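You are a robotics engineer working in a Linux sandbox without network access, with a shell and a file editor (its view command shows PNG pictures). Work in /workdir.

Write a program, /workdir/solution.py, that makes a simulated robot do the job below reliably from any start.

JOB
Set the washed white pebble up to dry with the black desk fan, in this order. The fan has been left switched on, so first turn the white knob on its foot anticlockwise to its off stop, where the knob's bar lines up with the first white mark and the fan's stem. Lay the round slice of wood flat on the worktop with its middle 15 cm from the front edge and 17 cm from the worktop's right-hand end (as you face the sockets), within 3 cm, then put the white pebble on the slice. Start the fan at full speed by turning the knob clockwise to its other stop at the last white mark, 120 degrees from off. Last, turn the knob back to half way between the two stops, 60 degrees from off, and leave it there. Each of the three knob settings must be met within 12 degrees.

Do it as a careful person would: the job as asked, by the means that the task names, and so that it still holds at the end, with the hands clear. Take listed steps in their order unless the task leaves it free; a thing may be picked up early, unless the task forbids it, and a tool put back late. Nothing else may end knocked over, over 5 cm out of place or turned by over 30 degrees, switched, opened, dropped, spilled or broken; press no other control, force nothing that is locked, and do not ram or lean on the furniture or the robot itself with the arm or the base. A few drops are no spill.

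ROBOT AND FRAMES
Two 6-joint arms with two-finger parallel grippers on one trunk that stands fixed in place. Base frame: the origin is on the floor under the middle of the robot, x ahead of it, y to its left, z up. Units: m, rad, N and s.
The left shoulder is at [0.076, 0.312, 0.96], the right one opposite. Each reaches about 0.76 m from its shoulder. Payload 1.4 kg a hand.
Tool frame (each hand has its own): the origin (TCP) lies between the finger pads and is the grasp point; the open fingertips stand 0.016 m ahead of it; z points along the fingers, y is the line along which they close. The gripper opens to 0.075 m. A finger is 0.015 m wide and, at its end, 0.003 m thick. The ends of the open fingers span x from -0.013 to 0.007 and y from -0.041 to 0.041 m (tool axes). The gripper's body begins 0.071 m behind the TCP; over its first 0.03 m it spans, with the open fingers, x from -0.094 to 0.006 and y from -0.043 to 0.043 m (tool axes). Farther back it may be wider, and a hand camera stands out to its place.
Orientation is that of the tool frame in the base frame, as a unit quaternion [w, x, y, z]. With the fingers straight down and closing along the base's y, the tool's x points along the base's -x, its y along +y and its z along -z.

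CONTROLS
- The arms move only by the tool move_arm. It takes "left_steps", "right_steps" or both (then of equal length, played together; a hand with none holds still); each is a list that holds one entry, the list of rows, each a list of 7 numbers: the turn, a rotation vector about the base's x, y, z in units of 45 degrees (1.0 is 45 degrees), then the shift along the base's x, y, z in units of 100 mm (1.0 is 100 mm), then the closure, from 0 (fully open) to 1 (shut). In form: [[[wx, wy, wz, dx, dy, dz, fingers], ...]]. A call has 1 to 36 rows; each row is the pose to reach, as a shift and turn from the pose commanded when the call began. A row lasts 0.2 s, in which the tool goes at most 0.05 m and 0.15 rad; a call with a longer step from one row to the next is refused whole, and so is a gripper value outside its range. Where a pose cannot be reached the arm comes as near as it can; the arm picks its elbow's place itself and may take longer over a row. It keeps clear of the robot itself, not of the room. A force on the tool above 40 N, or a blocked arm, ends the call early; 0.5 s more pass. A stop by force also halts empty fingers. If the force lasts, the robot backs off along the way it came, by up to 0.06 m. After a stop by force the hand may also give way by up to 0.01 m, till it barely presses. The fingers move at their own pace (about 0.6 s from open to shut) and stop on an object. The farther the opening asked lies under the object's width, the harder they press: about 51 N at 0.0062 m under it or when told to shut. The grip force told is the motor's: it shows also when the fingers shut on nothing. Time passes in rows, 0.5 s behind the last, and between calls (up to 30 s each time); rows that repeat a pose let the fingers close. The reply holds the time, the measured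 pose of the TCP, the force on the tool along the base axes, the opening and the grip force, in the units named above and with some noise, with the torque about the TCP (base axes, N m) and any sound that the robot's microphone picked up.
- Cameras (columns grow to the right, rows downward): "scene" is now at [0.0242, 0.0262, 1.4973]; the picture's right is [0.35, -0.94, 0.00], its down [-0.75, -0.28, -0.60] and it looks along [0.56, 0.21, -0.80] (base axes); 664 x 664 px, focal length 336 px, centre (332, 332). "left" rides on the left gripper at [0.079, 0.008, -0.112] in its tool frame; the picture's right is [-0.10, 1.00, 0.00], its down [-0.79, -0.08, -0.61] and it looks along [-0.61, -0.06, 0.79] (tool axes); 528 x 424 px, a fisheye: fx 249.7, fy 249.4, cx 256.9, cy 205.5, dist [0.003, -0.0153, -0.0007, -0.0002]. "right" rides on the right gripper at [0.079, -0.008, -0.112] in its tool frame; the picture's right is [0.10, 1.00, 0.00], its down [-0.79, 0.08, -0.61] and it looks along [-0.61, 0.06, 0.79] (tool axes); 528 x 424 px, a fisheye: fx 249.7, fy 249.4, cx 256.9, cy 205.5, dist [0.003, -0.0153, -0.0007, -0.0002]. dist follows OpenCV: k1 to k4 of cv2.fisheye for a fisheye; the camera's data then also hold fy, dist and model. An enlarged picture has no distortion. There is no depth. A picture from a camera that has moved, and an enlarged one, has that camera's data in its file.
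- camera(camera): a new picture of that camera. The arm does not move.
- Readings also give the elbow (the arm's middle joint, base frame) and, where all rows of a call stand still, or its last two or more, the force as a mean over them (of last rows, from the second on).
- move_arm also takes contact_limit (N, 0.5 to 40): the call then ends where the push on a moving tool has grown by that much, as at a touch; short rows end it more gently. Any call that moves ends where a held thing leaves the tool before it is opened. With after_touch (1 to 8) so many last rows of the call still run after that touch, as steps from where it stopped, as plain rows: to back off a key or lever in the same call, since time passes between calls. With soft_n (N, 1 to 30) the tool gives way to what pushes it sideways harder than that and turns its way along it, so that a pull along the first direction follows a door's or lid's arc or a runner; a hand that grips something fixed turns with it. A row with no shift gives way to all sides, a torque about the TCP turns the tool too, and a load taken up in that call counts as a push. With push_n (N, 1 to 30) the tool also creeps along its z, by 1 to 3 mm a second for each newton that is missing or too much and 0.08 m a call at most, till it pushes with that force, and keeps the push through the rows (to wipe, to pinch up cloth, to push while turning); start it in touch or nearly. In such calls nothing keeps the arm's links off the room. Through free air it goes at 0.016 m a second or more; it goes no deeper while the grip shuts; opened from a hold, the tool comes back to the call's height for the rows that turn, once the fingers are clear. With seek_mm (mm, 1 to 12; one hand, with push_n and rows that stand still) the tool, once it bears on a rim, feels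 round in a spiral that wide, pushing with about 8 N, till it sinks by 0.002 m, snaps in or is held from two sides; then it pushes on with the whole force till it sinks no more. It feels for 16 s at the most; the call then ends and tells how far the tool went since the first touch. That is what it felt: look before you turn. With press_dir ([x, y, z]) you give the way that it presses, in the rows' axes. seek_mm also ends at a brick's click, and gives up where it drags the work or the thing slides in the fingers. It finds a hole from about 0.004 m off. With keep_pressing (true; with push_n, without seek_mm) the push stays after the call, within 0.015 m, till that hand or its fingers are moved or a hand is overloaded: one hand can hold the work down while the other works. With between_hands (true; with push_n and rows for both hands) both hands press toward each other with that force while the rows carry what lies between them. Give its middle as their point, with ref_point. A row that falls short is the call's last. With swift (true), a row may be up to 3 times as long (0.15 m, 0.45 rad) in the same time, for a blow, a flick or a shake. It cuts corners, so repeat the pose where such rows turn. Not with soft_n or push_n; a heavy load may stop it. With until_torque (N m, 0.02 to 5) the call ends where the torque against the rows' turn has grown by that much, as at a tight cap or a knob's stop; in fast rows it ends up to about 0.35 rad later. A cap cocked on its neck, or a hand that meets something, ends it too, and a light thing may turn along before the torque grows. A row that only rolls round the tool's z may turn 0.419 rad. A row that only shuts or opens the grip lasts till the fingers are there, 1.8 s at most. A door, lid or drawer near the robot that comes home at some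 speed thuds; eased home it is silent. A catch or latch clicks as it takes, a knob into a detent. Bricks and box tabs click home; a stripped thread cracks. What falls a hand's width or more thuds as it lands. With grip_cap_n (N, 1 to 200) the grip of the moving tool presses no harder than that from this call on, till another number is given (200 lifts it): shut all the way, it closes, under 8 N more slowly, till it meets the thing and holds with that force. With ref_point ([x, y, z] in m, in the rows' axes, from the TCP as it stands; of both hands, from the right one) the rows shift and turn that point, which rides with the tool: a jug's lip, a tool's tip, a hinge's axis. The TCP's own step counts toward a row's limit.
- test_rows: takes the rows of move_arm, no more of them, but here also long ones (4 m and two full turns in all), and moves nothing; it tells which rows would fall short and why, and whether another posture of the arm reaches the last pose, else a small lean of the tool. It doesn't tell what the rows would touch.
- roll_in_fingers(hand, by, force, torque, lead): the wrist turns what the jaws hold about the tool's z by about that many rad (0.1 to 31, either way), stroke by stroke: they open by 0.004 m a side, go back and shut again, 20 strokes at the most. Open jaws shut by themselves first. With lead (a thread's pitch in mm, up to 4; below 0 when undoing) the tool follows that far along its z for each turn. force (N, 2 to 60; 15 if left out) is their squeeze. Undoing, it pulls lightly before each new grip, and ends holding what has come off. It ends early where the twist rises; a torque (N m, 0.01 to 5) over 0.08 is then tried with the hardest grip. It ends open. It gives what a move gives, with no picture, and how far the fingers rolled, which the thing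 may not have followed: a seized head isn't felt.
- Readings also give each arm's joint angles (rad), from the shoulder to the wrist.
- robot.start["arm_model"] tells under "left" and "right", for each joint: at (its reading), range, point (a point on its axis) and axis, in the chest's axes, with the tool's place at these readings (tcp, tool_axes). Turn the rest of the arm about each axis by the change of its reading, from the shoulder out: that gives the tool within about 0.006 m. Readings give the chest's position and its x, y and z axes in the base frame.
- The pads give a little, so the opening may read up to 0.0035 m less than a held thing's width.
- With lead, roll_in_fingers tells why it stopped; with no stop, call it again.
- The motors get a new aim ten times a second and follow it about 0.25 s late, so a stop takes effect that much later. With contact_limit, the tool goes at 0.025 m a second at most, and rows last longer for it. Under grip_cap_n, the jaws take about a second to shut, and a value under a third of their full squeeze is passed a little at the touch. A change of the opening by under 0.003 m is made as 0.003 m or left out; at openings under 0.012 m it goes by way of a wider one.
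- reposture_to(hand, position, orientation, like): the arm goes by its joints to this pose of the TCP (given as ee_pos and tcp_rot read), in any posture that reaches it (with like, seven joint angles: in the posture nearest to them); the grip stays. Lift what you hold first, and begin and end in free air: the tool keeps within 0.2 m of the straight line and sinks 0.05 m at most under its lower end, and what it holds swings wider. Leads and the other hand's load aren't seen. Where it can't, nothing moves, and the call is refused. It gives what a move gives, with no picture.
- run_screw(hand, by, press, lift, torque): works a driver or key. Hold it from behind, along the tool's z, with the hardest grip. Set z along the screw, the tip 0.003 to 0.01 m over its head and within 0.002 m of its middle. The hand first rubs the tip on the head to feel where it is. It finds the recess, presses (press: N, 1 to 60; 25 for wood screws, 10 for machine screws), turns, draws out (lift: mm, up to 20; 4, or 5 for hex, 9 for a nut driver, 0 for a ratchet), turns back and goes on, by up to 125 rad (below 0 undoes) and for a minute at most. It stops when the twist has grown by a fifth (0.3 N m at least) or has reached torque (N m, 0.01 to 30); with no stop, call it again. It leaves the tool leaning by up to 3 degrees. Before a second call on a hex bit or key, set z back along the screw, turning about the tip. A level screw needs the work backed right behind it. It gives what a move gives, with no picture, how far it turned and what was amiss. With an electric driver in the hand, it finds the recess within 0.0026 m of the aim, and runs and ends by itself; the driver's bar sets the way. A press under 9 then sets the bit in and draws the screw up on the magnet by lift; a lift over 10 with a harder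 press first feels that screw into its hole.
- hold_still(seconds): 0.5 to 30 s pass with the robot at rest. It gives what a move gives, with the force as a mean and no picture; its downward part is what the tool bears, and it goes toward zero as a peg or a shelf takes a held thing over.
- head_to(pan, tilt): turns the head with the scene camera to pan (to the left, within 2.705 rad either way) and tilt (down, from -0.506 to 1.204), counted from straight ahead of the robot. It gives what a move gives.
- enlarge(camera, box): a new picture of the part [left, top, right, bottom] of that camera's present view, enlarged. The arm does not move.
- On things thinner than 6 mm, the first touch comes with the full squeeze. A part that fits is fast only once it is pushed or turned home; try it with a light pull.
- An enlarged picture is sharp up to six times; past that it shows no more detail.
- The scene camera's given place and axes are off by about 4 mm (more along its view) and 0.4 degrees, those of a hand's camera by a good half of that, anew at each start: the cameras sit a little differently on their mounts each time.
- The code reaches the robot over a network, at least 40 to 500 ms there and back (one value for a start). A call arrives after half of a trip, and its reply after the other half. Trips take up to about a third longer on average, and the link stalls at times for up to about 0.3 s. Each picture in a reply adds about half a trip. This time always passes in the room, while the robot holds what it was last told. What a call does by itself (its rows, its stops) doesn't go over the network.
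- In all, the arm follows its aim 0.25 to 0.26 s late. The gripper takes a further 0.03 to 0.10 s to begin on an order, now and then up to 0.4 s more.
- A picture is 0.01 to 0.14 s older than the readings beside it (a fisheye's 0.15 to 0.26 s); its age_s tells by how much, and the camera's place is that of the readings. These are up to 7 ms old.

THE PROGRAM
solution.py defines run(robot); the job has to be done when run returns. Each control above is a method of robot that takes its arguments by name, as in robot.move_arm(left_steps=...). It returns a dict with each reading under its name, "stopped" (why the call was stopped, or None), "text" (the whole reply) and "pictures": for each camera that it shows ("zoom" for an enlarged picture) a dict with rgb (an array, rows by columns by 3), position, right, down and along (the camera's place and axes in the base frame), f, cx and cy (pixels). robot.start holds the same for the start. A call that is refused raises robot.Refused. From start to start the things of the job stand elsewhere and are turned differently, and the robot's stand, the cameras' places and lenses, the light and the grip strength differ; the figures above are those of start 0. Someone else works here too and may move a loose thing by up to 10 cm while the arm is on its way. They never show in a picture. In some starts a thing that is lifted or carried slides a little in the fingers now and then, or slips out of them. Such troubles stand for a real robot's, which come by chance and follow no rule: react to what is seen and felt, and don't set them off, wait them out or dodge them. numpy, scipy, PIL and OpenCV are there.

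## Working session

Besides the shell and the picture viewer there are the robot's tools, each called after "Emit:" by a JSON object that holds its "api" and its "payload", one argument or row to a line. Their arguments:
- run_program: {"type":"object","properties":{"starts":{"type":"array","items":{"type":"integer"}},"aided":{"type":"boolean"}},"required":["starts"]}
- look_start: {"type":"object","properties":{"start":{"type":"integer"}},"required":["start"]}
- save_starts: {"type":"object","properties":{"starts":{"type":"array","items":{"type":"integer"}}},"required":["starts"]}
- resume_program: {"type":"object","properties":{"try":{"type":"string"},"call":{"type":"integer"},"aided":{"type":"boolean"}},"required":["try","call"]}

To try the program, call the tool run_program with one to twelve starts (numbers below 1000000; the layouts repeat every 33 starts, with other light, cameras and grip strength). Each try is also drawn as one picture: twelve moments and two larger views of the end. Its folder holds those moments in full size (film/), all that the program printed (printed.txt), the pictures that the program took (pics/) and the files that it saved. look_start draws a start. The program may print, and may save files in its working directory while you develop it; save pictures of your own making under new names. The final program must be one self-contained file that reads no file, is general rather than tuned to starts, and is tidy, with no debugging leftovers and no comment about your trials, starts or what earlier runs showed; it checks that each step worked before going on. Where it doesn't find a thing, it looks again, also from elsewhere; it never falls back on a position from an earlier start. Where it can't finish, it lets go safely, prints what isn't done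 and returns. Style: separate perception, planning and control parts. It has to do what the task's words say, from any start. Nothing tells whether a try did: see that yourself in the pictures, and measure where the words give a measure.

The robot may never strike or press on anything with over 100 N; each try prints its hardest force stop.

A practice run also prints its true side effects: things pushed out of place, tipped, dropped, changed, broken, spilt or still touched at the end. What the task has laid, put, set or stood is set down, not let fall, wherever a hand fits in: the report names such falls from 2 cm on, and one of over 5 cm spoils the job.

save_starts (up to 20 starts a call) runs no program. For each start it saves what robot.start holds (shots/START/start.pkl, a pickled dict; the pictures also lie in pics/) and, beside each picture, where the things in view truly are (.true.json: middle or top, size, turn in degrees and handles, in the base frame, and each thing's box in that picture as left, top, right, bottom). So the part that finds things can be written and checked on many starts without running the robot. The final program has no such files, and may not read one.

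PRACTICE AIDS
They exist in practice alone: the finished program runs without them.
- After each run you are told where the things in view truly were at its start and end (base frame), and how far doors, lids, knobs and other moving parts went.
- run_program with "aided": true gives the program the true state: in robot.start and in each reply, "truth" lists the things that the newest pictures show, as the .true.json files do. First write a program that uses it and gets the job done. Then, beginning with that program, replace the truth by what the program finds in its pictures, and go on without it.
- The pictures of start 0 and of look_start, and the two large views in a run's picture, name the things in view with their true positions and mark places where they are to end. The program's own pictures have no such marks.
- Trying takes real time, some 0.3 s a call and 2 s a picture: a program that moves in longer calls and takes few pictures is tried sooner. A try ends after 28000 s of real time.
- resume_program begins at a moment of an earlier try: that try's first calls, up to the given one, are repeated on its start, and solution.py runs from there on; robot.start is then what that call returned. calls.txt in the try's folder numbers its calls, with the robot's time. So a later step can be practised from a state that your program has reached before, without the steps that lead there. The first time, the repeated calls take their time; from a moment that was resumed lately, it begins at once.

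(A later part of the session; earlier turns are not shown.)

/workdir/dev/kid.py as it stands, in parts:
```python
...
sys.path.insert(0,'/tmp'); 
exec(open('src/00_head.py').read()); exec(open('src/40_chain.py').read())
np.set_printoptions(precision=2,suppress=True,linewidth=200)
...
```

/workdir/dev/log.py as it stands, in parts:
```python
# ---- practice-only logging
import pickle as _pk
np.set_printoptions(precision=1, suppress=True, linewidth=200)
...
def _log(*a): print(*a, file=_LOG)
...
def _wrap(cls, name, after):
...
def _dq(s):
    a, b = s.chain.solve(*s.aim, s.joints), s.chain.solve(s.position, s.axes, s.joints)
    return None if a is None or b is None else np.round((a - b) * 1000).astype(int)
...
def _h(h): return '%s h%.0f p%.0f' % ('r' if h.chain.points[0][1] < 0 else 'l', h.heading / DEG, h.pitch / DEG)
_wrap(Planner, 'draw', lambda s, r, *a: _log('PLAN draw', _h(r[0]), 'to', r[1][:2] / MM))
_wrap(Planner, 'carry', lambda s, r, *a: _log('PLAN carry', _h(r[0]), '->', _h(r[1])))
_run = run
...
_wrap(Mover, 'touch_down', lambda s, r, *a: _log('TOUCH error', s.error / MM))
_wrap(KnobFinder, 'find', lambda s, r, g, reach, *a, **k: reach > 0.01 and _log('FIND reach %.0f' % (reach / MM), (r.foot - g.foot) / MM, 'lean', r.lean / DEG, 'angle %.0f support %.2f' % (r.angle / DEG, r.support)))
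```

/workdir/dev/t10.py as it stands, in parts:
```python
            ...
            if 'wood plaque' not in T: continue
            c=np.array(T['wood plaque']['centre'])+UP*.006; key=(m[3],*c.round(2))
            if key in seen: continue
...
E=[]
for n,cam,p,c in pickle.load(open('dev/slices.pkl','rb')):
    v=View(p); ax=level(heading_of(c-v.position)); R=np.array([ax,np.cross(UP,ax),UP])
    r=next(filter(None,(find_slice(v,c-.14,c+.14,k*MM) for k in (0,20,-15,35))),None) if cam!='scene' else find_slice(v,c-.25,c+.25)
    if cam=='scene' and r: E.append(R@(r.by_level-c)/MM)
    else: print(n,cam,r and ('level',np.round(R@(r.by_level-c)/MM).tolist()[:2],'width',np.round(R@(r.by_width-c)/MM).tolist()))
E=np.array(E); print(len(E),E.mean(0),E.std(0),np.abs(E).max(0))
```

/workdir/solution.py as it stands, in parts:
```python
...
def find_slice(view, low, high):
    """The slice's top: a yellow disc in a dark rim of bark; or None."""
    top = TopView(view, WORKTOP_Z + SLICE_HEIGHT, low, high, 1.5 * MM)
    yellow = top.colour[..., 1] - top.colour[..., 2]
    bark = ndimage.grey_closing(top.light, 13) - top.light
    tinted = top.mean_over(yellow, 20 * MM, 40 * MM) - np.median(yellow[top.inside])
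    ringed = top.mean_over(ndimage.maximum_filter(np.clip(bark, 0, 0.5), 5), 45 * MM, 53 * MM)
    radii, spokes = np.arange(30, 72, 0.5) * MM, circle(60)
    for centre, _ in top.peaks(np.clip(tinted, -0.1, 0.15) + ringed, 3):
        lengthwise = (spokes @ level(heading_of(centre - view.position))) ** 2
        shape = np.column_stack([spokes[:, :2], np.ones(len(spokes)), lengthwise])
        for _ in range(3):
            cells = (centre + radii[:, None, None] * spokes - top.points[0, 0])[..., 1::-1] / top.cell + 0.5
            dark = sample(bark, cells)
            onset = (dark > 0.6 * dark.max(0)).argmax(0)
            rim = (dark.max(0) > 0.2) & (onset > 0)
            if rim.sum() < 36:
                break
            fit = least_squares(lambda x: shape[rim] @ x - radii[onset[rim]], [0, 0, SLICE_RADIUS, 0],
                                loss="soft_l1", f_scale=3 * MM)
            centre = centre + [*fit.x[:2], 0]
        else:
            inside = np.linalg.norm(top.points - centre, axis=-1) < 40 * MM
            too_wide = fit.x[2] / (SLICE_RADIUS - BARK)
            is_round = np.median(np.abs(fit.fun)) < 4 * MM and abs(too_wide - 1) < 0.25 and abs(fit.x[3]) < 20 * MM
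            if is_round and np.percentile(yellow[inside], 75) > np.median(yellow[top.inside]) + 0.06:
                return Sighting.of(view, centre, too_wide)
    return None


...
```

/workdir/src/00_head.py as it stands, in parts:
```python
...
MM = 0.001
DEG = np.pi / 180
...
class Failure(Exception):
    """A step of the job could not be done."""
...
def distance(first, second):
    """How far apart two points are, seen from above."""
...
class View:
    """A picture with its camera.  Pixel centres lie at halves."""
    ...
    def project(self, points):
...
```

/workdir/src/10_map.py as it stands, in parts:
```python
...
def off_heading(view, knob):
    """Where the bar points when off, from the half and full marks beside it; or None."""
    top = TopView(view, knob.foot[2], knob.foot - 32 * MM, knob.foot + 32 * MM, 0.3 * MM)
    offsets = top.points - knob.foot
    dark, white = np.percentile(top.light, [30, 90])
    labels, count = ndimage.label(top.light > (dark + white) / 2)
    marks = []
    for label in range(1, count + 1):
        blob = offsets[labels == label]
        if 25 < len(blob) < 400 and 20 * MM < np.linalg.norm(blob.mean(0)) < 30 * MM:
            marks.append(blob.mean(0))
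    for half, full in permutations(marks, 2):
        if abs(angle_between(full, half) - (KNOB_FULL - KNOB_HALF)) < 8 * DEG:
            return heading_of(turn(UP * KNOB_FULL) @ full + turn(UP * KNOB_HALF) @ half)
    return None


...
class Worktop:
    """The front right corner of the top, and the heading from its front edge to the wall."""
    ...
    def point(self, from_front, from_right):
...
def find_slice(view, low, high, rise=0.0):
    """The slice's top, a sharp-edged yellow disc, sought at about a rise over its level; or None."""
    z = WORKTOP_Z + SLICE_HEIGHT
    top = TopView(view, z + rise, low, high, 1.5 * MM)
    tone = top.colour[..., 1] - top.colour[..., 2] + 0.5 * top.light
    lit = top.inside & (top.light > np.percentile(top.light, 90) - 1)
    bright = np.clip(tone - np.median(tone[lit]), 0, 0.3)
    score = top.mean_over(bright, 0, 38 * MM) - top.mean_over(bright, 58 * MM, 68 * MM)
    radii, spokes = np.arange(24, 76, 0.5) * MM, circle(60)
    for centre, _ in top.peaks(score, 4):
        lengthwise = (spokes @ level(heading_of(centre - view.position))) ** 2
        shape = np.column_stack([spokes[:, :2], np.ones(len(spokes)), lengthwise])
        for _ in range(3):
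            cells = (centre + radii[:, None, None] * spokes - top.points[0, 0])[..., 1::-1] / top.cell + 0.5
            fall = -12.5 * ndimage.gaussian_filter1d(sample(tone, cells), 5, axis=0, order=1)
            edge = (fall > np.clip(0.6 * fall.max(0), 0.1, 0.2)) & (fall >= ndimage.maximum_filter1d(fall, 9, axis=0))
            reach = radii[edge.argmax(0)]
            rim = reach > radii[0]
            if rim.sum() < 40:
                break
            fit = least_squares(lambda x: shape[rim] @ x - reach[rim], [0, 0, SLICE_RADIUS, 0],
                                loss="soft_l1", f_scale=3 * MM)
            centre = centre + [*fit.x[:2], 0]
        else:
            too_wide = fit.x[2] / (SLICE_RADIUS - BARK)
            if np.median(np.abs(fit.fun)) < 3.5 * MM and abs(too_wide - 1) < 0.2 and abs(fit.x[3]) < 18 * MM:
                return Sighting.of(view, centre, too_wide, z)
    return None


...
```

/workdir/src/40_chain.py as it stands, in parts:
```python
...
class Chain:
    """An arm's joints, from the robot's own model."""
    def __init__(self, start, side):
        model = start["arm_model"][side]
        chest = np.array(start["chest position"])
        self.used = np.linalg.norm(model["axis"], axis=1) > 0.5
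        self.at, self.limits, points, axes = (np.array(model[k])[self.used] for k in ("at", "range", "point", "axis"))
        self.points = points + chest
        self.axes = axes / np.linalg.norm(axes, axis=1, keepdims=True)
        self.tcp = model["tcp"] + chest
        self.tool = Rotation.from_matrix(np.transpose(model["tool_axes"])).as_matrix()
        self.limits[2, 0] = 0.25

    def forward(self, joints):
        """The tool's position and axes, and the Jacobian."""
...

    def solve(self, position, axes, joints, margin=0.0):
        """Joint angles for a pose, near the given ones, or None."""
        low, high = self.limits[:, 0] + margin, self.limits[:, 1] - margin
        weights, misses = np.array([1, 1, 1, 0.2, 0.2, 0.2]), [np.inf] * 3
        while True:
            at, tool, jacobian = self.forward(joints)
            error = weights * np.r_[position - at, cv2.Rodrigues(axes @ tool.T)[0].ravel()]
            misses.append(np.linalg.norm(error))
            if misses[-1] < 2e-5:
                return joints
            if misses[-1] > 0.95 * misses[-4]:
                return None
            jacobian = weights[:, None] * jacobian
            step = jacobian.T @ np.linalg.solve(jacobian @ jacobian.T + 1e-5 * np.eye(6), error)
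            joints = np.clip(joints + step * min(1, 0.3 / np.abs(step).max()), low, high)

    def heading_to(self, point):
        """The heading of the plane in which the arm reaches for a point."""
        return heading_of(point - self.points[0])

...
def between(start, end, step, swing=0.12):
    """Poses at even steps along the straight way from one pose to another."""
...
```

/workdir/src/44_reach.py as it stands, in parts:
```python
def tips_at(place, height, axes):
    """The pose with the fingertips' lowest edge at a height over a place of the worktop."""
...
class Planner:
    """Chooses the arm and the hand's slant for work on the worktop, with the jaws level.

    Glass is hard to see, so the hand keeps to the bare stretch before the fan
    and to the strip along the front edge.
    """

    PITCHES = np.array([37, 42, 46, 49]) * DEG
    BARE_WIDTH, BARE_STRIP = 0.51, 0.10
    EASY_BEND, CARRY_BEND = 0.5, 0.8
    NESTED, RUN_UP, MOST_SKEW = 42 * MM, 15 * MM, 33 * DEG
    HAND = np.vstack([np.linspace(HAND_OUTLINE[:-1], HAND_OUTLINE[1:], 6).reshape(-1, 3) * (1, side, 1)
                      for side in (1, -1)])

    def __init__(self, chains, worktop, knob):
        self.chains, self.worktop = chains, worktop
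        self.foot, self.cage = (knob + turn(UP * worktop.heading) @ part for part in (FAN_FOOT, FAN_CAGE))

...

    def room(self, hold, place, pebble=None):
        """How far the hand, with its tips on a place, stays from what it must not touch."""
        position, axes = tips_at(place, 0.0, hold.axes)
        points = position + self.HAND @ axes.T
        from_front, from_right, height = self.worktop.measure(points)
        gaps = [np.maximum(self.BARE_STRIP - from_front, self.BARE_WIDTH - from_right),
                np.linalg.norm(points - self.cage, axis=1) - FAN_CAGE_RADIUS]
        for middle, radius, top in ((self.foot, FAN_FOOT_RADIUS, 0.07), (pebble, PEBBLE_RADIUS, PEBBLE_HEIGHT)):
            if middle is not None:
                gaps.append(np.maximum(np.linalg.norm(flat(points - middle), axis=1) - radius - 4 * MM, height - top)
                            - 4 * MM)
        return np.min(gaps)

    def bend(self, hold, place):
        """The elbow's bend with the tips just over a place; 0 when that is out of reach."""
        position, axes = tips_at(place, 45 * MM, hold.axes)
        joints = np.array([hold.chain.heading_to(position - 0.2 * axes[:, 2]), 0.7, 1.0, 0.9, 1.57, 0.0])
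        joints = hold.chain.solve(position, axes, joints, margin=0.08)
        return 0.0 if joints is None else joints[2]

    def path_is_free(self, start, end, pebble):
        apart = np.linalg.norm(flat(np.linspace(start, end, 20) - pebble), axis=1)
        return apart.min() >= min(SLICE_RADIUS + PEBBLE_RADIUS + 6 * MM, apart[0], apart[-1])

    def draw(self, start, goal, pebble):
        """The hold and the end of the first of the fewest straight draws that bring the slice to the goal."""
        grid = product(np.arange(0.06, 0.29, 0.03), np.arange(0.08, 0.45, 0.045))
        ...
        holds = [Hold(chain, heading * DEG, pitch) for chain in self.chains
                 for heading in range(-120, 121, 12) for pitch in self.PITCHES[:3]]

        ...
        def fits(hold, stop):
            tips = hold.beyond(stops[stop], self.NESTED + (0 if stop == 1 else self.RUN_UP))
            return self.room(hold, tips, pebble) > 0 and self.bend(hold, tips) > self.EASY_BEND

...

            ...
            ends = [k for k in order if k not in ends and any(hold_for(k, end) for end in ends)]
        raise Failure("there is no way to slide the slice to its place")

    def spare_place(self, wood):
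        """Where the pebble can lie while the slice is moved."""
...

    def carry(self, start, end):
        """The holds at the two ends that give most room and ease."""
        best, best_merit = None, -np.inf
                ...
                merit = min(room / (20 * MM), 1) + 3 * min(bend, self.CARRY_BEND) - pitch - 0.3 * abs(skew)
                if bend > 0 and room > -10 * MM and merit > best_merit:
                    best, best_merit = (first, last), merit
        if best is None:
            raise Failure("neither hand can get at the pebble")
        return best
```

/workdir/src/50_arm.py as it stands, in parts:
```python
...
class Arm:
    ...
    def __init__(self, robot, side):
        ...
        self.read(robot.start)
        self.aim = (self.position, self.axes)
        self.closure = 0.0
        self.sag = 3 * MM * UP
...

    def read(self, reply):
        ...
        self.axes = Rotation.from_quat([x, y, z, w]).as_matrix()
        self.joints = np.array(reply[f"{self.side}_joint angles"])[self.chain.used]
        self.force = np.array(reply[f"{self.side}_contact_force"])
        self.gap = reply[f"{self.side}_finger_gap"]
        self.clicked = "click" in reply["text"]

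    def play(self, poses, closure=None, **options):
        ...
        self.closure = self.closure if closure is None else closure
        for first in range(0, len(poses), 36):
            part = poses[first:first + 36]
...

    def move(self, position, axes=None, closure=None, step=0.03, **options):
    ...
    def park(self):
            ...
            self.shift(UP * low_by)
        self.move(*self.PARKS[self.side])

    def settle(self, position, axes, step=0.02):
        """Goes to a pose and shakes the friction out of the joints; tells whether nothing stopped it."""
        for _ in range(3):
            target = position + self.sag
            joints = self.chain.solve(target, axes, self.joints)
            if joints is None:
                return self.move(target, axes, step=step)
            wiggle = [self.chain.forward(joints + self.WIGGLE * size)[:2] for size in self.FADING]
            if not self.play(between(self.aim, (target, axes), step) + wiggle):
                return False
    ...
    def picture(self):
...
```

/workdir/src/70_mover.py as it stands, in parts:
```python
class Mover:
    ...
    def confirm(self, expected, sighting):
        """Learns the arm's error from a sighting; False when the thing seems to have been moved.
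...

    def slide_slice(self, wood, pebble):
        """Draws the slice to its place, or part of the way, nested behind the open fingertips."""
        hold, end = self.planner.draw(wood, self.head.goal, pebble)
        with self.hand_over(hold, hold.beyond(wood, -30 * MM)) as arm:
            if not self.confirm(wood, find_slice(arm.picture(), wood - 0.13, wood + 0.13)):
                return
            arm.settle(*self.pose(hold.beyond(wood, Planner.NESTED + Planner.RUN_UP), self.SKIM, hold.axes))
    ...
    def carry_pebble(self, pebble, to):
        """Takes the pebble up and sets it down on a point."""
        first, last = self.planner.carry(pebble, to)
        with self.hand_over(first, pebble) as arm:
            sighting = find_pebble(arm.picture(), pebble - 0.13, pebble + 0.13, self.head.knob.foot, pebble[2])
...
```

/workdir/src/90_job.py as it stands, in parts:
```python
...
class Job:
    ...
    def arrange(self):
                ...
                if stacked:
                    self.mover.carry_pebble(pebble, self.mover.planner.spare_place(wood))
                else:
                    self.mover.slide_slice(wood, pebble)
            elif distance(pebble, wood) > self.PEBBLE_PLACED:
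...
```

```bash
cd /workdir && python - <<'EOF'
from dev.sub import sub
f='src/40_chain.py'
s=open(f).read()
a=s.index('    def solve('); b=s.index('    def heading_to')
s=s[:a]+'''    def nearest(self, position, axes, joints, margin=0.04):
        """Joint angles, near the given ones, that come nearest to a pose; and whether they reach it."""
        low, high = self.limits[:, 0] + margin, self.limits[:, 1] - margin
        joints, weights, tried = np.clip(joints, low, high), np.array([1, 1, 1, 0.1, 0.1, 0.1]), []
        while True:
            at, tool, jacobian = self.forward(joints)
            error = weights * np.r_[position - at, cv2.Rodrigues(axes @ tool.T)[0].ravel()]
            tried.append((np.linalg.norm(error), joints))
            if tried[-1][0] < 2e-5:
                return joints, True
            if len(tried) > 3 and tried[-1][0] > 0.95 * tried[-4][0]:
                return min(tried, key=lambda entry: entry[0])[1], False
            jacobian = weights[:, None] * jacobian
            free = np.ones(len(joints), bool)
            for _ in range(2):
                step = (jacobian * free).T @ np.linalg.solve(jacobian * free @ jacobian.T + 1e-5 * np.eye(6), error)
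                free &= np.where(step < 0, joints > low, joints < high)
            joints = np.clip(joints + step * min(1, 0.3 / (np.abs(step).max() + 1e-9)), low, high)

    def within_reach(self, start, poses, joints):
        """A path from a start, with its poses brought within reach and its steps kept short."""
        path = [start]
        for pose in poses:
            joints, reached = self.nearest(*pose, joints)
            path += between(path[-1], pose if reached else self.forward(joints)[:2], 0.045, 0.14)
        return path[1:]

'''+s[b:]
s=s.replace("self.limits[2, 0] = 0.25","self.limits[2, 0] = 0.2")
open(f,'w').write(s)
f='src/44_reach.py'
sub(f,'''        joints = hold.chain.solve(position, axes, joints, margin=0.08)
        return 0.0 if joints is None else joints[2]''','''        joints, reached = hold.chain.nearest(position, axes, joints, margin=0.14)
        return joints[2] if reached else 0.0''')
f='src/50_arm.py'
sub(f,'''            joints = self.chain.solve(target, axes, self.joints)
            if joints is None:
                return self.move(target, axes, step=step)
''','''            joints, _ = self.chain.nearest(target, axes, self.joints)
''')
sub(f,'''        for first in range(0, len(poses), 36):''','''        poses = self.chain.within_reach(self.aim, poses, self.joints)
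        for first in range(0, len(poses), 36):''')
sub(f,'''                self.aim = (self.position, self.axes)
                return False''','''                self.aim, self.aim_is_known = (self.position, self.axes), False
                return False''')
sub(f,'''        self.aim = (self.position, self.axes)
        self.closure''','''        self.aim, self.aim_is_known = (self.position, self.axes), False
        self.closure''')
sub(f,'''        self.move(*self.PARKS[self.side])
''','''        self.move(*self.PARKS[self.side])
        if not self.aim_is_known:
            self.renew_aim()

    def renew_aim(self):
        """Commands the present pose outright, as after a stop it is not told where the robot aims."""
        x, y, z, w = Rotation.from_matrix(self.axes).as_quat().tolist()
        self.aim, self.aim_is_known = (self.position, self.axes), True
        self.read(self.robot.reposture_to(hand=self.side, position=self.position.tolist(),
                                          orientation=[w, x, y, z], like=self.posture))
''')
sub(f,'''        self.joints = np.array(reply[f"{self.side}_joint angles"])[self.chain.used]
        self.force = np.array(reply[f"{self.side}_contact_force"])
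''','''        self.posture = list(reply[f"{self.side}_joint angles"])
        self.joints = np.array(self.posture)[self.chain.used]
        self.force = np.array(reply[f"{self.side}_contact_force"])
''')
f='src/70_mover.py'
sub(f,'''            if not self.confirm(wood, find_slice(arm.picture(), wood - 0.13, wood + 0.13)):
''','''            view = arm.picture()
            sightings = (find_slice(view, wood - 0.15, wood + 0.15, rise * MM) for rise in (0, 20, -15, 35))
            if not self.confirm(wood, next(filter(None, sightings), None)):
''')
s=open('dev/log.py').read()
s=s.replace("a, b = s.chain.solve(*s.aim, s.joints), s.chain.solve(s.position, s.axes, s.joints)","a, b = s.chain.nearest(*s.aim, s.joints, 0)[0], s.chain.nearest(s.position, s.axes, s.joints, 0)[0]")
s=s.replace("reach > 0.01 and _log","reach > 0.01 and abs(reach - 0.015) > 1e-6 and _log")
s+="_wrap(Arm, 'renew_aim', lambda s, r: _log('RENEW', s.side, (s.aim[0] - s.position) / MM, _dq(s)))\n"
open('dev/log.py','w').write(s)
s=open('dev/t10.py').read()
s=s.replace("key=(m[3],*c.round(2))","key=(m[3],*c.round(2),T.get('white quartz pebble',{'centre':[0,0,0]})['centre'][2]>.93)")
s=s.replace("    else: print(n,cam,r and","    elif cam=='scene' or not r or len(sys.argv)>2: print(n,cam,r and")
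s+='''
bad=0
for n,cam,p,c in pickle.load(open('dev/slices.pkl','rb')):
    v=View(p)
    for d in ((.2,0,0),(.2,.2,0),(0,.22,0),(0,-.22,0),(.22,-.2,0)):
        if np.all(v.project(c+d)>20) and np.all(v.project(c+d)<v.size-20):
          for k in ((0,) if cam=='scene' else (0,20,-15,35)):
            r=find_slice(v,c+d-.14,c+d+.14,k*MM)
            if r and distance(r.by_width,c)>.05: print('false',n,cam,d,k,r.by_level)
'''
open('dev/t10.py','w').write(s)
EOF
sed -i 's/\\|reach"/\\|out of reach"/' dev/ks.sh; python dev/t10.py 1; python dev/t7.py "[(0.713,-0.13),(0.663,-0.03)]"
```

```text
78 [0.1 0.  0. ] [4.3 3.9 0. ] [11.  10.7  0. ]
false 019_start0:11 right (0, 0.22, 0) -15 [0.4 0.1 0.9]
false 019_start17:7 left (0, 0.22, 0) 35 [0.8 0.5 0.9]
false 020_start3:22 right (0, 0.22, 0) 0 [0.2 0.2 0.9]
false 020_start3:22 right (0, 0.22, 0) -15 [0.2 0.2 0.9]
false raw4 scene (0.2, 0.2, 0) 0 [0.8 0.3 0.9]
false raw4 scene (0, 0.22, 0) 0 [0.4 0.4 0.9]
false raw11 scene (0, 0.22, 0) 0 [0.4 0.4 0.9]
false raw18 scene (0, 0.22, 0) 0 [0.4 0.4 0.9]
[ 713. -130.  946.]
-0.10      X      X      .      .      X      X      r
-0.15      X      X      .      .      X      r      r
-0.20      X    llr     lr     lr      r      r      r
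-0.25      X    lrr     rr      r      r     lr    rlr
-0.30      X     rr      r      r      r     lr     lr
-0.33      X      r      r      r     rr     lr     lr
slowest 5.0
[663. -30. 946.]
-0.10      X      X      .      .     lr      X      r
-0.15      X      X      .      .     lr      r      r
-0.20      X    llr     lr     lr      r      r      l
-0.25      X    llr     lr     lr      r      r      l
-0.30      X     lr     lr      r      r     rl     lr
-0.33      X      X     rr      r      r     rl     lr
slowest 3.9
```

```bash
cd /workdir && python - <<'EOF'
from dev.sub import sub
f='src/10_map.py'
sub(f,'''    tone = top.colour[..., 1] - top.colour[..., 2] + 0.5 * top.light
''','''    yellow = top.colour[..., 1] - top.colour[..., 2]
    tone = yellow + 0.5 * top.light
''')
sub(f,'''            if np.median(np.abs(fit.fun)) < 3.5 * MM and abs(too_wide - 1) < 0.2 and abs(fit.x[3]) < 18 * MM:
''','''            is_round = np.median(np.abs(fit.fun)) < 3.5 * MM and abs(too_wide - 1) < 0.2 and abs(fit.x[3]) < 18 * MM
            inside = np.linalg.norm(top.points - centre, axis=-1) < 40 * MM
            if is_round and np.percentile(yellow[inside], 75) > np.median(yellow[lit]) + 0.1:
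''')
f='src/44_reach.py'
sub(f,'''    and to the strip along the front edge.
''','''    and to the strip along the front edge.  Leeway widens both, for things that lie awkwardly.
''')
sub(f,"BARE_WIDTH, BARE_STRIP = 0.51, 0.10","BARE_WIDTH, BARE_STRIP = 0.49, 0.09")
sub(f,"def room(self, hold, place, pebble=None):","def room(self, hold, place, pebble=None, leeway=0.0):")
sub(f,"gaps = [np.maximum(self.BARE_STRIP - from_front, self.BARE_WIDTH - from_right),","gaps = [np.maximum(self.BARE_STRIP - from_front, self.BARE_WIDTH - from_right) + leeway,")
sub(f,'''    def draw(self, start, goal, pebble):
        """The hold and the end of the first of the fewest straight draws that bring the slice to the goal."""''','''    def draw(self, start, goal, pebble, leeway):
        """The hold and the end of the first of the fewest straight draws that bring the slice to the goal; or None."""''')
sub(f,'''            return self.room(hold, tips, pebble) > 0 and self.bend(hold, tips) > self.EASY_BEND''','''            return self.room(hold, tips, pebble, leeway) > 0 and self.bend(hold, tips) > self.EASY_BEND - 2 * leeway''')
sub(f,'''        raise Failure("there is no way to slide the slice to its place")''','''        return None''')
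sub(f,"if bend > 0 and room > -10 * MM and","if bend > 0 and room > -30 * MM and")
f='src/70_mover.py'
sub(f,'''    def slide_slice(self, wood, pebble):
        """Draws the slice to its place, or part of the way, nested behind the open fingertips."""
        hold, end = self.planner.draw(wood, self.head.goal, pebble)
''','''    def advance_slice(self, wood, pebble):
        """Takes the slice on towards its place, or first the pebble out of its way."""
        spare = self.planner.spare_place(wood)
        for leeway, pebble_at in ((0, pebble), (15, pebble), (15, spare), (35, pebble), (35, spare), (60, pebble)):
            draw = self.planner.draw(wood, self.head.goal, pebble_at, leeway * MM)
            if draw:
                return self.slide_slice(wood, *draw) if pebble_at is pebble else self.carry_pebble(pebble, spare)
        raise Failure("there is no way to slide the slice to its place")

    def slide_slice(self, wood, hold, end):
        """Draws the slice along, nested behind the open fingertips."""
''')
sub('src/90_job.py',"self.mover.slide_slice(wood, pebble)","self.mover.advance_slice(wood, pebble)")
sub('dev/log.py',"_log('PLAN draw', _h(r[0]), 'to', r[1][:2] / MM))","r and _log('PLAN draw', _h(r[0]), 'to', r[1][:2] / MM, 'leeway', a[3] / MM))")
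EOF
cat > dev/t7.py <<'EOF'
exec(open('dev/base.py').read())
s=pickle.load(open('shots/0/start.pkl','rb')); C=[Chain(s,k) for k in ('left','right')]
def sim(K,w,p):
    W=Worktop(K+(-0.365,-0.17,-0.036),0.); G=W.point(.15,.17); P=Planner(C,W,K); n=''
    for _ in range(5):
        if distance(w,G)<.005: break
        sp=P.spare_place(w)
        for lw,at in ((0,p),(15,p),(15,sp),(35,p),(35,sp),(60,p)):
            d=P.draw(w,G,at,lw*MM)
            if d: break
        else: return n+'X'
        if at is p: w=d[1]; n+='lr'[d[0].chain is C[1]]+(str(lw) if lw else '')
        else:
            try: P.carry(p,sp)
            except Failure: return n+'PX'
            p=sp; n+='P'
    try: P.carry(p,G)
    except Failure: n+='pX'
    return n
if sys.argv[1]=='starts':
    for i in range(33):
        T={t['name']:t for t in json.load(open(f'shots/{i}/pics/000_scene.true.json'))['things']}; t=time.time()
        K=np.array(T['desk fan speed dial']['pivot']); w,p=(np.array(T[k]['centre']) for k in ('wood plaque','white quartz pebble'))
        print(i,np.round((w-K)[:2]/MM).astype(int),sim(K,w,p),'%.0fs'%(time.time()-t),end=' | ',flush=True)
else:
  for K in eval(sys.argv[1]):
    K=np.array([*K,0.946]); p=K+(-0.105,0.2,-.02); print(K*1000)
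    for x in (-0.1,-0.15,-0.2,-0.25,-0.3,-0.33):
        print('%5.2f'%x,*['%9s'%('.' if distance(K+(x,y,0),p)<.078 else sim(K,K+(x,y,-.024),p)) for y in (0.35,0.31,0.28,0.12,0.04)],flush=True)
EOF
(python dev/t7.py starts > /tmp/a.txt &  python dev/t7.py "[(0.713,-0.13),(0.663,-0.03)]"; wait; cat /tmp/a.txt); python dev/t10.py
```

```text
[ 713. -130.  946.]
-0.10         X      l60r        PX         X         X
-0.15         X      l60r      l35r        PX         r
-0.20         X      l60r   l15r15r         r         r
-0.25         X      l60r      l35r         r        lr
-0.30     l60rr     l60rr       lrr         r        lr
-0.33         X      r15r         r        rr        lr
Still running in the background as job /tmp/bash_jobs.1000/eacf683280e7 (pid 4378).
```

```bash
sleep 120; cat /tmp/a.txt; cat /tmp/bash_jobs.1000/eacf683280e7/stdout
```

```text
0 [-245  169] lr 4s | 1 [-220  244] lr 4s | 2 [-218  228] lr 4s | 3 [-262  258] lrr 5s | 4 [-306  192] r 0s | 5 [-253  261] llr 5s | 6 [-196  166] r 0s | 7 [-248  115] r 0s | 8 [-276  172] r 0s | 9 [-225  178] r 0s | 10 [-295  253] lr 3s | 11 [-292  143] r 0s | 12 [-270   89] r 0s | 13 [-271  173] r 0s | 14 [-243  163] r 0s | 15 [-258  248] lr 3s | 16 [-278  224] r 0s | 17 [-168  273] l15l15r 17s | 18 [-268   77] r 0s | 19 [-313  267] rr 2s | 20 [-261   87] r 0s | 21 [-280  141] r 0s | 22 [-244  153] r 0s | 23 [-211  212] lr 3s | 24 [-259  153] r 0s | 25 [-285  160] r 0s | 26 [-248  143] r 0s | 27 [-235   78] r 0s | 28 [-233  257] lr 3s | 29 [-201  152] r 0s | 30 [-243  266] llr 8s | 31 [-236  144] r 0s | 32 [-248  164] r 0s | [ 713. -130.  946.]
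-0.10         X      l60r        PX         X         X
-0.15         X      l60r      l35r        PX         r
-0.20         X      l60r   l15r15r         r         r
-0.25         X      l60r      l35r         r        lr
-0.30     l60rr     l60rr       lrr         r        lr
-0.33         X      r15r         r        rr        lr
[663. -30. 946.]
-0.10         X      l60r     Pl35r        lr         X
```

```bash
cd /workdir && kill -- -$(cat /tmp/bash_jobs.1000/eacf683280e7/pid) 2>/dev/null; python - <<'EOF'
from dev.sub import sub
f='src/44_reach.py'
s=open(f).read()
a=s.index('    def bend('); b=s.index('    def path_is_free')
s=s[:a]+'''    def bend(self, hold, place):
        """The elbow's bend with the tips just over a place; 0 when that is out of reach."""
        key = (hold, *place[:2])
        if key not in self.bends:
            position, axes = tips_at(place, 45 * MM, hold.axes)
            joints = np.array([hold.chain.heading_to(position - 0.2 * axes[:, 2]), 0.7, 1.0, 0.9, 1.57, 0.0])
            joints, reached = hold.chain.nearest(position, axes, joints, margin=0.14)
            self.bends[key] = joints[2] if reached else 0.0
        return self.bends[key]

'''+s[b:]
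a=s.index('    def spare_place('); b=s.index('    def carry(')
s=s[:a]+'''    def spare_place(self, wood, pebble, goal):
        """Where the pebble can be laid while the slice is moved, as far from its way as may be."""
        way = np.linspace(wood, goal, 10)
        places = [self.worktop.point(*spot) for spot in product((0.06, 0.15, 0.24), (0.06, 0.2, 0.3, 0.4))]
        places.sort(key=lambda place: -min(distance(place, point) for point in way))
        return next((place for place in places if self.carry(pebble, place)), pebble)

'''+s[b:]
s=s.replace('''        if best is None:
            raise Failure("neither hand can get at the pebble")
''','').replace('''give most room and ease."""''','''give most room and ease; or None."""''')
s=s.replace("self.chains, self.worktop = chains, worktop","self.chains, self.worktop, self.bends = chains, worktop, {}")
s=s.replace("for pitch in self.PITCHES[:3]]","for pitch in self.PITCHES[:4 if leeway else 3]]")
open(f,'w').write(s)
f='src/70_mover.py'
sub(f,'''        spare = self.planner.spare_place(wood)
''','''        spare = self.planner.spare_place(wood, pebble, self.head.goal)
''')
sub(f,'''        first, last = self.planner.carry(pebble, to)
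''','''        holds = self.planner.carry(pebble, to)
        if holds is None:
            raise Failure("neither hand can take the pebble there")
        first, last = holds
''')
sub('src/90_job.py',"self.mover.planner.spare_place(wood)","self.mover.planner.spare_place(wood, pebble, self.head.goal)")
sub('dev/log.py',"_wrap(Planner, 'carry', lambda s, r, *a: _log('PLAN carry', _h(r[0]), '->', _h(r[1])))","_wrap(Planner, 'carry', lambda s, r, *a: r and sys._getframe(2).f_code.co_name == 'carry_pebble' and _log('PLAN carry', _h(r[0]), '->', _h(r[1]), a[1][:2] / MM))")
sub('dev/log.py',"import pickle as _pk","import pickle as _pk, sys")
s=open('dev/t7.py').read()
s=s.replace("P.spare_place(w)","P.spare_place(w,p,G)").replace('''            try: P.carry(p,sp)
            except Failure: return n+'PX'
''','').replace('''    try: P.carry(p,G)
    except Failure: n+='pX'
''','''    if not P.carry(p,G): n+='pX'
''').replace("(0.35,0.31,0.28,0.12,0.04)","(0.28,0.12,0.04)").replace("(-0.1,-0.15,-0.2,-0.25,-0.3,-0.33)","(-0.1,-0.15)")
s+='''    W=Worktop(K+(-0.365,-0.17,-0.036),0.); G=W.point(.15,.17); P=Planner(C,W,K)
    for x in (0.0,-0.03,-0.06,-0.1,-0.2):
        R=[P.carry(K+(x,y,-.02),G) for y in (0.34,0.3,0.25,0.2,0.15,0.1,0.05)]
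        print('peb %5.2f'%x,*['%7s'%('%s%d/%d'%('lr'[r[0].chain is C[1]],round(r[0].pitch/DEG),P.room(r[0],K+(x,y,0))/MM) if r else 'X') for r,y in zip(R,(0.34,0.3,0.25,0.2,0.15,0.1,0.05))],flush=True)
'''
open('dev/t7.py','w').write(s)
EOF
(python dev/t7.py "[(0.663,-0.03),(0.713,-0.03)]" > /tmp/a.txt &  python dev/t7.py "[(0.713,-0.13),(0.663,-0.18)]"; wait; cat /tmp/a.txt); python dev/t10.py
```

```text
[ 713. -130.  946.]
-0.10  l35Pl15r         X         X
-0.15     l35lr       r15         r
peb  0.00       X       X       X       X       X       X       X
peb -0.03       X       X   l49/3       X       X       X       X
peb -0.06       X l49/-26  l49/12  l49/38  l49/58  r49/14   r49/3
peb -0.10       X l49/-26  l46/18  l46/35  l46/74  r46/39  r42/29
peb -0.20       X l49/-26  r46/21  r42/65 r37/110 r37/119 r37/107
[ 663. -180.  946.]
-0.10  l35Pl15r        rr         r
-0.15   l35l15r         r         r
peb  0.00       X l49/-29   l49/0       X       X r49/-29       X
peb -0.03       X l49/-26  l49/15  l49/26  r49/23   r49/2  r49/-2
peb -0.06       X l49/-26  l49/23  l46/23  r46/42  r42/21  r42/18
peb -0.10       X l49/-26  r49/24  r42/66  r37/65  r37/34  r37/26
peb -0.20       X  r49/-1  r46/21  r37/59 r37/110 r37/119 r37/107
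[663. -30. 946.]
-0.10 l35Pl15lr        lr       r15
-0.15      l35r        lr         r
peb  0.00       X l49/-26  l46/18  l46/49  l49/20  l49/-8       X
peb -0.03       X l49/-26  l46/20  l42/49  l42/29  l49/25   l49/0
peb -0.06       X l49/-23  l37/15  l37/50  l37/34  l42/30  l46/20
peb -0.10       X l49/-23  l46/20  l37/49  l37/65  l37/47  l37/34
peb -0.20       X l49/-23  l42/18  l37/47  l37/84 l37/120 l37/111
[713. -30. 946.]
-0.10     Pl35r     l15lr         X
-0.15      l35r        lr        lr
peb  0.00       X       X       X       X       X       X       X
peb -0.03       X l49/-26  l49/19  l49/49  l49/38       X       X
peb -0.06       X l49/-26  l46/18  l46/49  l46/48  l49/37  l49/22
peb -0.10       X l49/-23  l37/15  l37/50  l42/73  l42/55  l46/41
peb -0.20       X l49/-23  l46/21  l37/48  l37/90 l37/127 l37/112
78 [0.1 0.  0. ] [4.3 3.9 0. ] [11.  10.7  0. ]
false 019_start0:11 right (0, 0.22, 0) -15 [0.4 0.1 0.9]
false 020_start3:22 right (0, 0.22, 0) 0 [0.2 0.2 0.9]
false 020_start3:22 right (0, 0.22, 0) -15 [0.2 0.2 0.9]
```

```bash
cd /workdir && cat src/*.py dev/log.py > solution.py && python -c "import solution" ; rm -f log.txt
```

```text
(no output)
```

Emit:
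{"api": "run_program", "payload": {
  "starts": [19,7,8,9,11,13],
  "aided": true
}}

```text
start 19: the program ran to its end; ended at 365 s after 200 calls; force stops 0; side effects: none; picture: runs/022_start19/film.png
truly, at the start (base frame, m): desk fan speed dial middle [0.663, -0.08, 0.957], turned to 85.0 degrees (shut 0.0, open 120.0); wood plaque middle [0.35, 0.187, 0.916], turned -172.0 degrees; spot before the fan top [0.448, -0.08, 0.91], turned 0.0 degrees; white quartz pebble middle [0.543, 0.086, 0.926], turned 31.0 degrees; measuring jug middle [0.478, 0.36, 0.982], turned -90.0 degrees; kettle switch middle [0.621, 0.323, 0.948], turned to 0.0 degrees (shut 0.0, open 14.0)
truly, at the end (base frame, m): desk fan speed dial middle [0.663, -0.08, 0.957], turned to 60.0 degrees (shut 0.0, open 120.0); wood plaque middle [0.446, -0.076, 0.916], turned -159.0 degrees; spot before the fan top [0.448, -0.08, 0.91], turned 0.0 degrees; white quartz pebble middle [0.446, -0.075, 0.938], turned 10.0 degrees; measuring jug middle [0.478, 0.36, 0.982], turned -90.0 degrees; desk fan vanes middle [0.691, -0.08, 1.175], turned to 388119.8 degrees (shut 0.0, open 180.0); desk fan middle [0.733, -0.08, 1.109], turned -90.0 degrees; kettle switch middle [0.621, 0.323, 0.948], turned to 0.0 degrees (shut 0.0, open 14.0)
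truly, parts that move: desk fan speed dial turns from 0 (shut) to 120 (open) degrees: 85 at the start, -0 to 120 on the way, 60 at the end; kettle switch turns from 0 (shut) to 14 (open) degrees: 0 at the start, 0 to 0 on the way, 0 at the end; desk fan vanes turns from 0 (shut) to 180 (open) degrees: 55.8 at the start, 55.8 to 388120 on the way, 388120 at the end; fan socket switch turns from -7 (shut) to 7 (open) degrees: 7 at the start, 7 to 7 on the way, 7 at the end; kettle socket switch turns from -7 (shut) to 7 (open) degrees: 7 at the start, 7 to 7 on the way, 7 at the end; kettle lid turns from 0 (shut) to 82 (open) degrees: -0 at the start, -0 to -0 on the way, -0 at the end; left cupboard door turns from 0 (shut) to 94 (open) degrees: 0 at the start, 0 to 0 on the way, 0 at the end; right cupboard door turns from 0 (shut) to 94 (open) degrees: 0 at the start, 0 to 0 on the way, 0 at the end
Done: the pebble lies on the slice before the fan, which runs at half speed.

start 7: the program ran to its end; ended at 242 s after 181 calls; force stops 0; side effects: none; picture: runs/022_start7/film.png
truly, at the start (base frame, m): desk fan speed dial middle [0.713, -0.13, 0.957], turned to 85.0 degrees (shut 0.0, open 120.0); wood plaque middle [0.465, -0.015, 0.916], turned -164.0 degrees; spot before the fan top [0.498, -0.13, 0.91], turned 0.0 degrees; white quartz pebble middle [0.6, 0.059, 0.926], turned -161.0 degrees; measuring jug middle [0.528, 0.31, 0.982], turned -90.0 degrees; kettle switch middle [0.671, 0.273, 0.948], turned to 0.0 degrees (shut 0.0, open 14.0); left cupboard door middle [0.397, 0.311, 0.51], turned to 0.0 degrees (shut 0.0, open 94.0); right cupboard door middle [0.397, -0.082, 0.51], turned to 0.0 degrees (shut 0.0, open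 94.0)
truly, at the end (base frame, m): desk fan speed dial middle [0.713, -0.13, 0.957], turned to 60.1 degrees (shut 0.0, open 120.0); wood plaque middle [0.499, -0.136, 0.916], turned -154.0 degrees; spot before the fan top [0.498, -0.13, 0.91], turned 0.0 degrees; white quartz pebble middle [0.5, -0.135, 0.938], turned 176.0 degrees; measuring jug middle [0.528, 0.31, 0.982], turned -90.0 degrees; desk fan vanes middle [0.741, -0.13, 1.175], turned to 246452.9 degrees (shut 0.0, open 180.0); desk fan middle [0.783, -0.13, 1.109], turned -90.0 degrees
truly, parts that move: desk fan speed dial turns from 0 (shut) to 120 (open) degrees: 85 at the start, -0 to 120 on the way, 60.1 at the end; kettle switch turns from 0 (shut) to 14 (open) degrees: 0 at the start, 0 to 0 on the way, 0 at the end; left cupboard door turns from 0 (shut) to 94 (open) degrees: 0 at the start, 0 to 0 on the way, 0 at the end; right cupboard door turns from 0 (shut) to 94 (open) degrees: 0 at the start, 0 to 0 on the way, 0 at the end; desk fan vanes turns from 0 (shut) to 180 (open) degrees: 55.8 at the start, 55.8 to 246453 on the way, 246453 at the end; fan socket switch turns from -7 (shut) to 7 (open) degrees: 7 at the start, 7 to 7 on the way, 7 at the end; kettle socket switch turns from -7 (shut) to 7 (open) degrees: 7 at the start, 7 to 7 on the way, 7 at the end; kettle lid turns from 0 (shut) to 82 (open) degrees: -0 at the start, -0 to -0 on the way, -0 at the end
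Done: the pebble lies on the slice before the fan, which runs at half speed.

start 8: the program ran to its end; ended at 337 s after 212 calls; force stops 0; side effects: none; picture: runs/022_start8/film.png
truly, at the start (base frame, m): desk fan speed dial middle [0.713, -0.13, 0.957], turned to 85.0 degrees (shut 0.0, open 120.0); wood plaque middle [0.437, 0.042, 0.916], turned -165.0 degrees; spot before the fan top [0.498, -0.13, 0.91], turned 0.0 degrees; white quartz pebble middle [0.585, 0.026, 0.926], turned 135.0 degrees; measuring jug middle [0.528, 0.31, 0.982], turned -90.0 degrees; kettle switch middle [0.671, 0.273, 0.948], turned to 0.0 degrees (shut 0.0, open 14.0); left cupboard door middle [0.397, 0.311, 0.51], turned to 0.0 degrees (shut 0.0, open 94.0); right cupboard door middle [0.397, -0.082, 0.51], turned to 0.0 degrees (shut 0.0, open 94.0)
truly, at the end (base frame, m): desk fan speed dial middle [0.713, -0.13, 0.957], turned to 59.8 degrees (shut 0.0, open 120.0); wood plaque middle [0.494, -0.125, 0.916], turned -149.0 degrees; spot before the fan top [0.498, -0.13, 0.91], turned 0.0 degrees; white quartz pebble middle [0.499, -0.128, 0.938], turned 116.0 degrees; measuring jug middle [0.528, 0.31, 0.982], turned -90.0 degrees; desk fan vanes middle [0.741, -0.13, 1.175], turned to 417569.3 degrees (shut 0.0, open 180.0); desk fan middle [0.783, -0.13, 1.109], turned -90.0 degrees
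truly, parts that move: desk fan speed dial turns from 0 (shut) to 120 (open) degrees: 85 at the start, -0 to 120 on the way, 59.8 at the end; kettle switch turns from 0 (shut) to 14 (open) degrees: 0 at the start, 0 to 0 on the way, 0 at the end; left cupboard door turns from 0 (shut) to 94 (open) degrees: 0 at the start, 0 to 0 on the way, 0 at the end; right cupboard door turns from 0 (shut) to 94 (open) degrees: 0 at the start, 0 to 0 on the way, 0 at the end; desk fan vanes turns from 0 (shut) to 180 (open) degrees: 55.8 at the start, 55.8 to 417569 on the way, 417569 at the end; fan socket switch turns from -7 (shut) to 7 (open) degrees: 7 at the start, 7 to 7 on the way, 7 at the end; kettle socket switch turns from -7 (shut) to 7 (open) degrees: 7 at the start, 7 to 7 on the way, 7 at the end; kettle lid turns from 0 (shut) to 82 (open) degrees: -0 at the start, -0 to -0 on the way, -0 at the end
Done: the pebble lies on the slice before the fan, which runs at half speed.

start 9: the program ran to its end; ended at 372 s after 185 calls; force stops 1, the hardest at 40 N; side effects: none; picture: runs/022_start9/film.png
truly, at the start (base frame, m): desk fan speed dial middle [0.713, -0.13, 0.957], turned to 85.0 degrees (shut 0.0, open 120.0); wood plaque middle [0.488, 0.048, 0.916], turned 151.0 degrees; spot before the fan top [0.498, -0.13, 0.91], turned 0.0 degrees; white quartz pebble middle [0.62, 0.055, 0.926], turned -171.0 degrees; measuring jug middle [0.528, 0.31, 0.982], turned -90.0 degrees; kettle switch middle [0.671, 0.273, 0.948], turned to 0.0 degrees (shut 0.0, open 14.0); left cupboard door middle [0.397, 0.311, 0.51], turned to 0.0 degrees (shut 0.0, open 94.0); right cupboard door middle [0.397, -0.082, 0.51], turned to 0.0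 degrees (shut 0.0, open 94.0)
truly, at the end (base frame, m): desk fan speed dial middle [0.713, -0.13, 0.957], turned to 60.1 degrees (shut 0.0, open 120.0); wood plaque middle [0.498, -0.123, 0.916], turned 151.0 degrees; spot before the fan top [0.498, -0.13, 0.91], turned 0.0 degrees; white quartz pebble middle [0.498, -0.117, 0.938], turned 171.0 degrees; measuring jug middle [0.528, 0.31, 0.982], turned -90.0 degrees; desk fan vanes middle [0.741, -0.13, 1.175], turned to 383497.9 degrees (shut 0.0, open 180.0); desk fan middle [0.783, -0.13, 1.109], turned -90.0 degrees
truly, parts that move: desk fan speed dial turns from 0 (shut) to 120 (open) degrees: 85 at the start, -0 to 120 on the way, 60.1 at the end; kettle switch turns from 0 (shut) to 14 (open) degrees: 0 at the start, 0 to 0 on the way, 0 at the end; left cupboard door turns from 0 (shut) to 94 (open) degrees: 0 at the start, 0 to 0 on the way, 0 at the end; right cupboard door turns from 0 (shut) to 94 (open) degrees: 0 at the start, 0 to 0 on the way, 0 at the end; desk fan vanes turns from 0 (shut) to 180 (open) degrees: 55.8 at the start, 55.8 to 383498 on the way, 383498 at the end; fan socket switch turns from -7 (shut) to 7 (open) degrees: 7 at the start, 7 to 7 on the way, 7 at the end; kettle socket switch turns from -7 (shut) to 7 (open) degrees: 7 at the start, 7 to 7 on the way, 7 at the end; kettle lid turns from 0 (shut) to 82 (open) degrees: -0 at the start, -0 to -0 on the way, -0 at the end
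Done: the pebble lies on the slice before the fan, which runs at half speed.

start 11: the program ran to its end; ended at 369 s after 218 calls; force stops 0; side effects: none; picture: runs/022_start11/film.png
truly, at the start (base frame, m): desk fan speed dial middle [0.713, -0.13, 0.957], turned to 85.0 degrees (shut 0.0, open 120.0); wood plaque middle [0.421, 0.013, 0.916], turned 15.0 degrees; spot before the fan top [0.498, -0.13, 0.91], turned 0.0 degrees; white quartz pebble middle [0.62, 0.075, 0.926], turned 34.0 degrees; measuring jug middle [0.528, 0.31, 0.982], turned -90.0 degrees; kettle switch middle [0.671, 0.273, 0.948], turned to 0.0 degrees (shut 0.0, open 14.0); left cupboard door middle [0.397, 0.311, 0.51], turned to 0.0 degrees (shut 0.0, open 94.0); right cupboard door middle [0.397, -0.082, 0.51], turned to 0.0 degrees (shut 0.0, open 94.0)
truly, at the end (base frame, m): desk fan speed dial middle [0.713, -0.13, 0.957], turned to 59.9 degrees (shut 0.0, open 120.0); wood plaque middle [0.499, -0.128, 0.916], turned 29.0 degrees; spot before the fan top [0.498, -0.13, 0.91], turned 0.0 degrees; white quartz pebble middle [0.499, -0.131, 0.938], turned 11.0 degrees; measuring jug middle [0.528, 0.31, 0.982], turned -90.0 degrees; desk fan vanes middle [0.741, -0.13, 1.175], turned to 440613.5 degrees (shut 0.0, open 180.0); desk fan middle [0.783, -0.13, 1.109], turned -90.0 degrees
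truly, parts that move: desk fan speed dial turns from 0 (shut) to 120 (open) degrees: 85 at the start, -0 to 120 on the way, 59.9 at the end; kettle switch turns from 0 (shut) to 14 (open) degrees: 0 at the start, 0 to 0 on the way, 0 at the end; left cupboard door turns from 0 (shut) to 94 (open) degrees: 0 at the start, 0 to 0 on the way, 0 at the end; right cupboard door turns from 0 (shut) to 94 (open) degrees: 0 at the start, 0 to 0 on the way, 0 at the end; desk fan vanes turns from 0 (shut) to 180 (open) degrees: 55.8 at the start, 55.8 to 440614 on the way, 440614 at the end; fan socket switch turns from -7 (shut) to 7 (open) degrees: 7 at the start, 7 to 7 on the way, 7 at the end; kettle socket switch turns from -7 (shut) to 7 (open) degrees: 7 at the start, 7 to 7 on the way, 7 at the end; kettle lid turns from 0 (shut) to 82 (open) degrees: -0 at the start, -0 to -0 on the way, -0 at the end
Done: the pebble lies on the slice before the fan, which runs at half speed.

start 13: the program ran to its end; ended at 289 s after 212 calls; force stops 0; side effects: none; picture: runs/022_start13/film.png
truly, at the start (base frame, m): desk fan speed dial middle [0.663, -0.03, 0.957], turned to 85.0 degrees (shut 0.0, open 120.0); wood plaque middle [0.392, 0.143, 0.916], turned -42.0 degrees; spot before the fan top [0.448, -0.03, 0.91], turned 0.0 degrees; white quartz pebble middle [0.536, 0.214, 0.926], turned 164.0 degrees; measuring jug middle [0.478, 0.41, 0.982], turned -90.0 degrees; kettle switch middle [0.621, 0.373, 0.948], turned to 0.0 degrees (shut 0.0, open 14.0); desk fan middle [0.733, -0.03, 1.109], turned -90.0 degrees
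truly, at the end (base frame, m): desk fan speed dial middle [0.663, -0.03, 0.957], turned to 59.8 degrees (shut 0.0, open 120.0); wood plaque middle [0.442, -0.033, 0.916], turned -37.0 degrees; spot before the fan top [0.448, -0.03, 0.91], turned 0.0 degrees; white quartz pebble middle [0.44, -0.027, 0.938], turned 114.0 degrees; measuring jug middle [0.478, 0.41, 0.982], turned -90.0 degrees; kettle switch middle [0.621, 0.373, 0.948], turned to 0.0 degrees (shut 0.0, open 14.0); desk fan vanes middle [0.691, -0.03, 1.175], turned to 350401.1 degrees (shut 0.0, open 180.0); desk fan middle [0.733, -0.03, 1.109], turned -90.0 degrees
truly, parts that move: desk fan speed dial turns from 0 (shut) to 120 (open) degrees: 85 at the start, -0 to 120 on the way, 59.8 at the end; kettle switch turns from 0 (shut) to 14 (open) degrees: 0 at the start, 0 to 0 on the way, 0 at the end; desk fan vanes turns from 0 (shut) to 180 (open) degrees: 55.8 at the start, 55.8 to 350401 on the way, 350401 at the end; fan socket switch turns from -7 (shut) to 7 (open) degrees: 7 at the start, 7 to 7 on the way, 7 at the end; kettle socket switch turns from -7 (shut) to 7 (open) degrees: 7 at the start, 7 to 7 on the way, 7 at the end; kettle lid turns from 0 (shut) to 82 (open) degrees: -0 at the start, -0 to -0 on the way, -0 at the end; right cupboard door turns from 0 (shut) to 94 (open) degrees: 0 at the start, 0 to 0 on the way, 0 at the end
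Done: the pebble lies on the slice before the fan, which runs at half speed.
```

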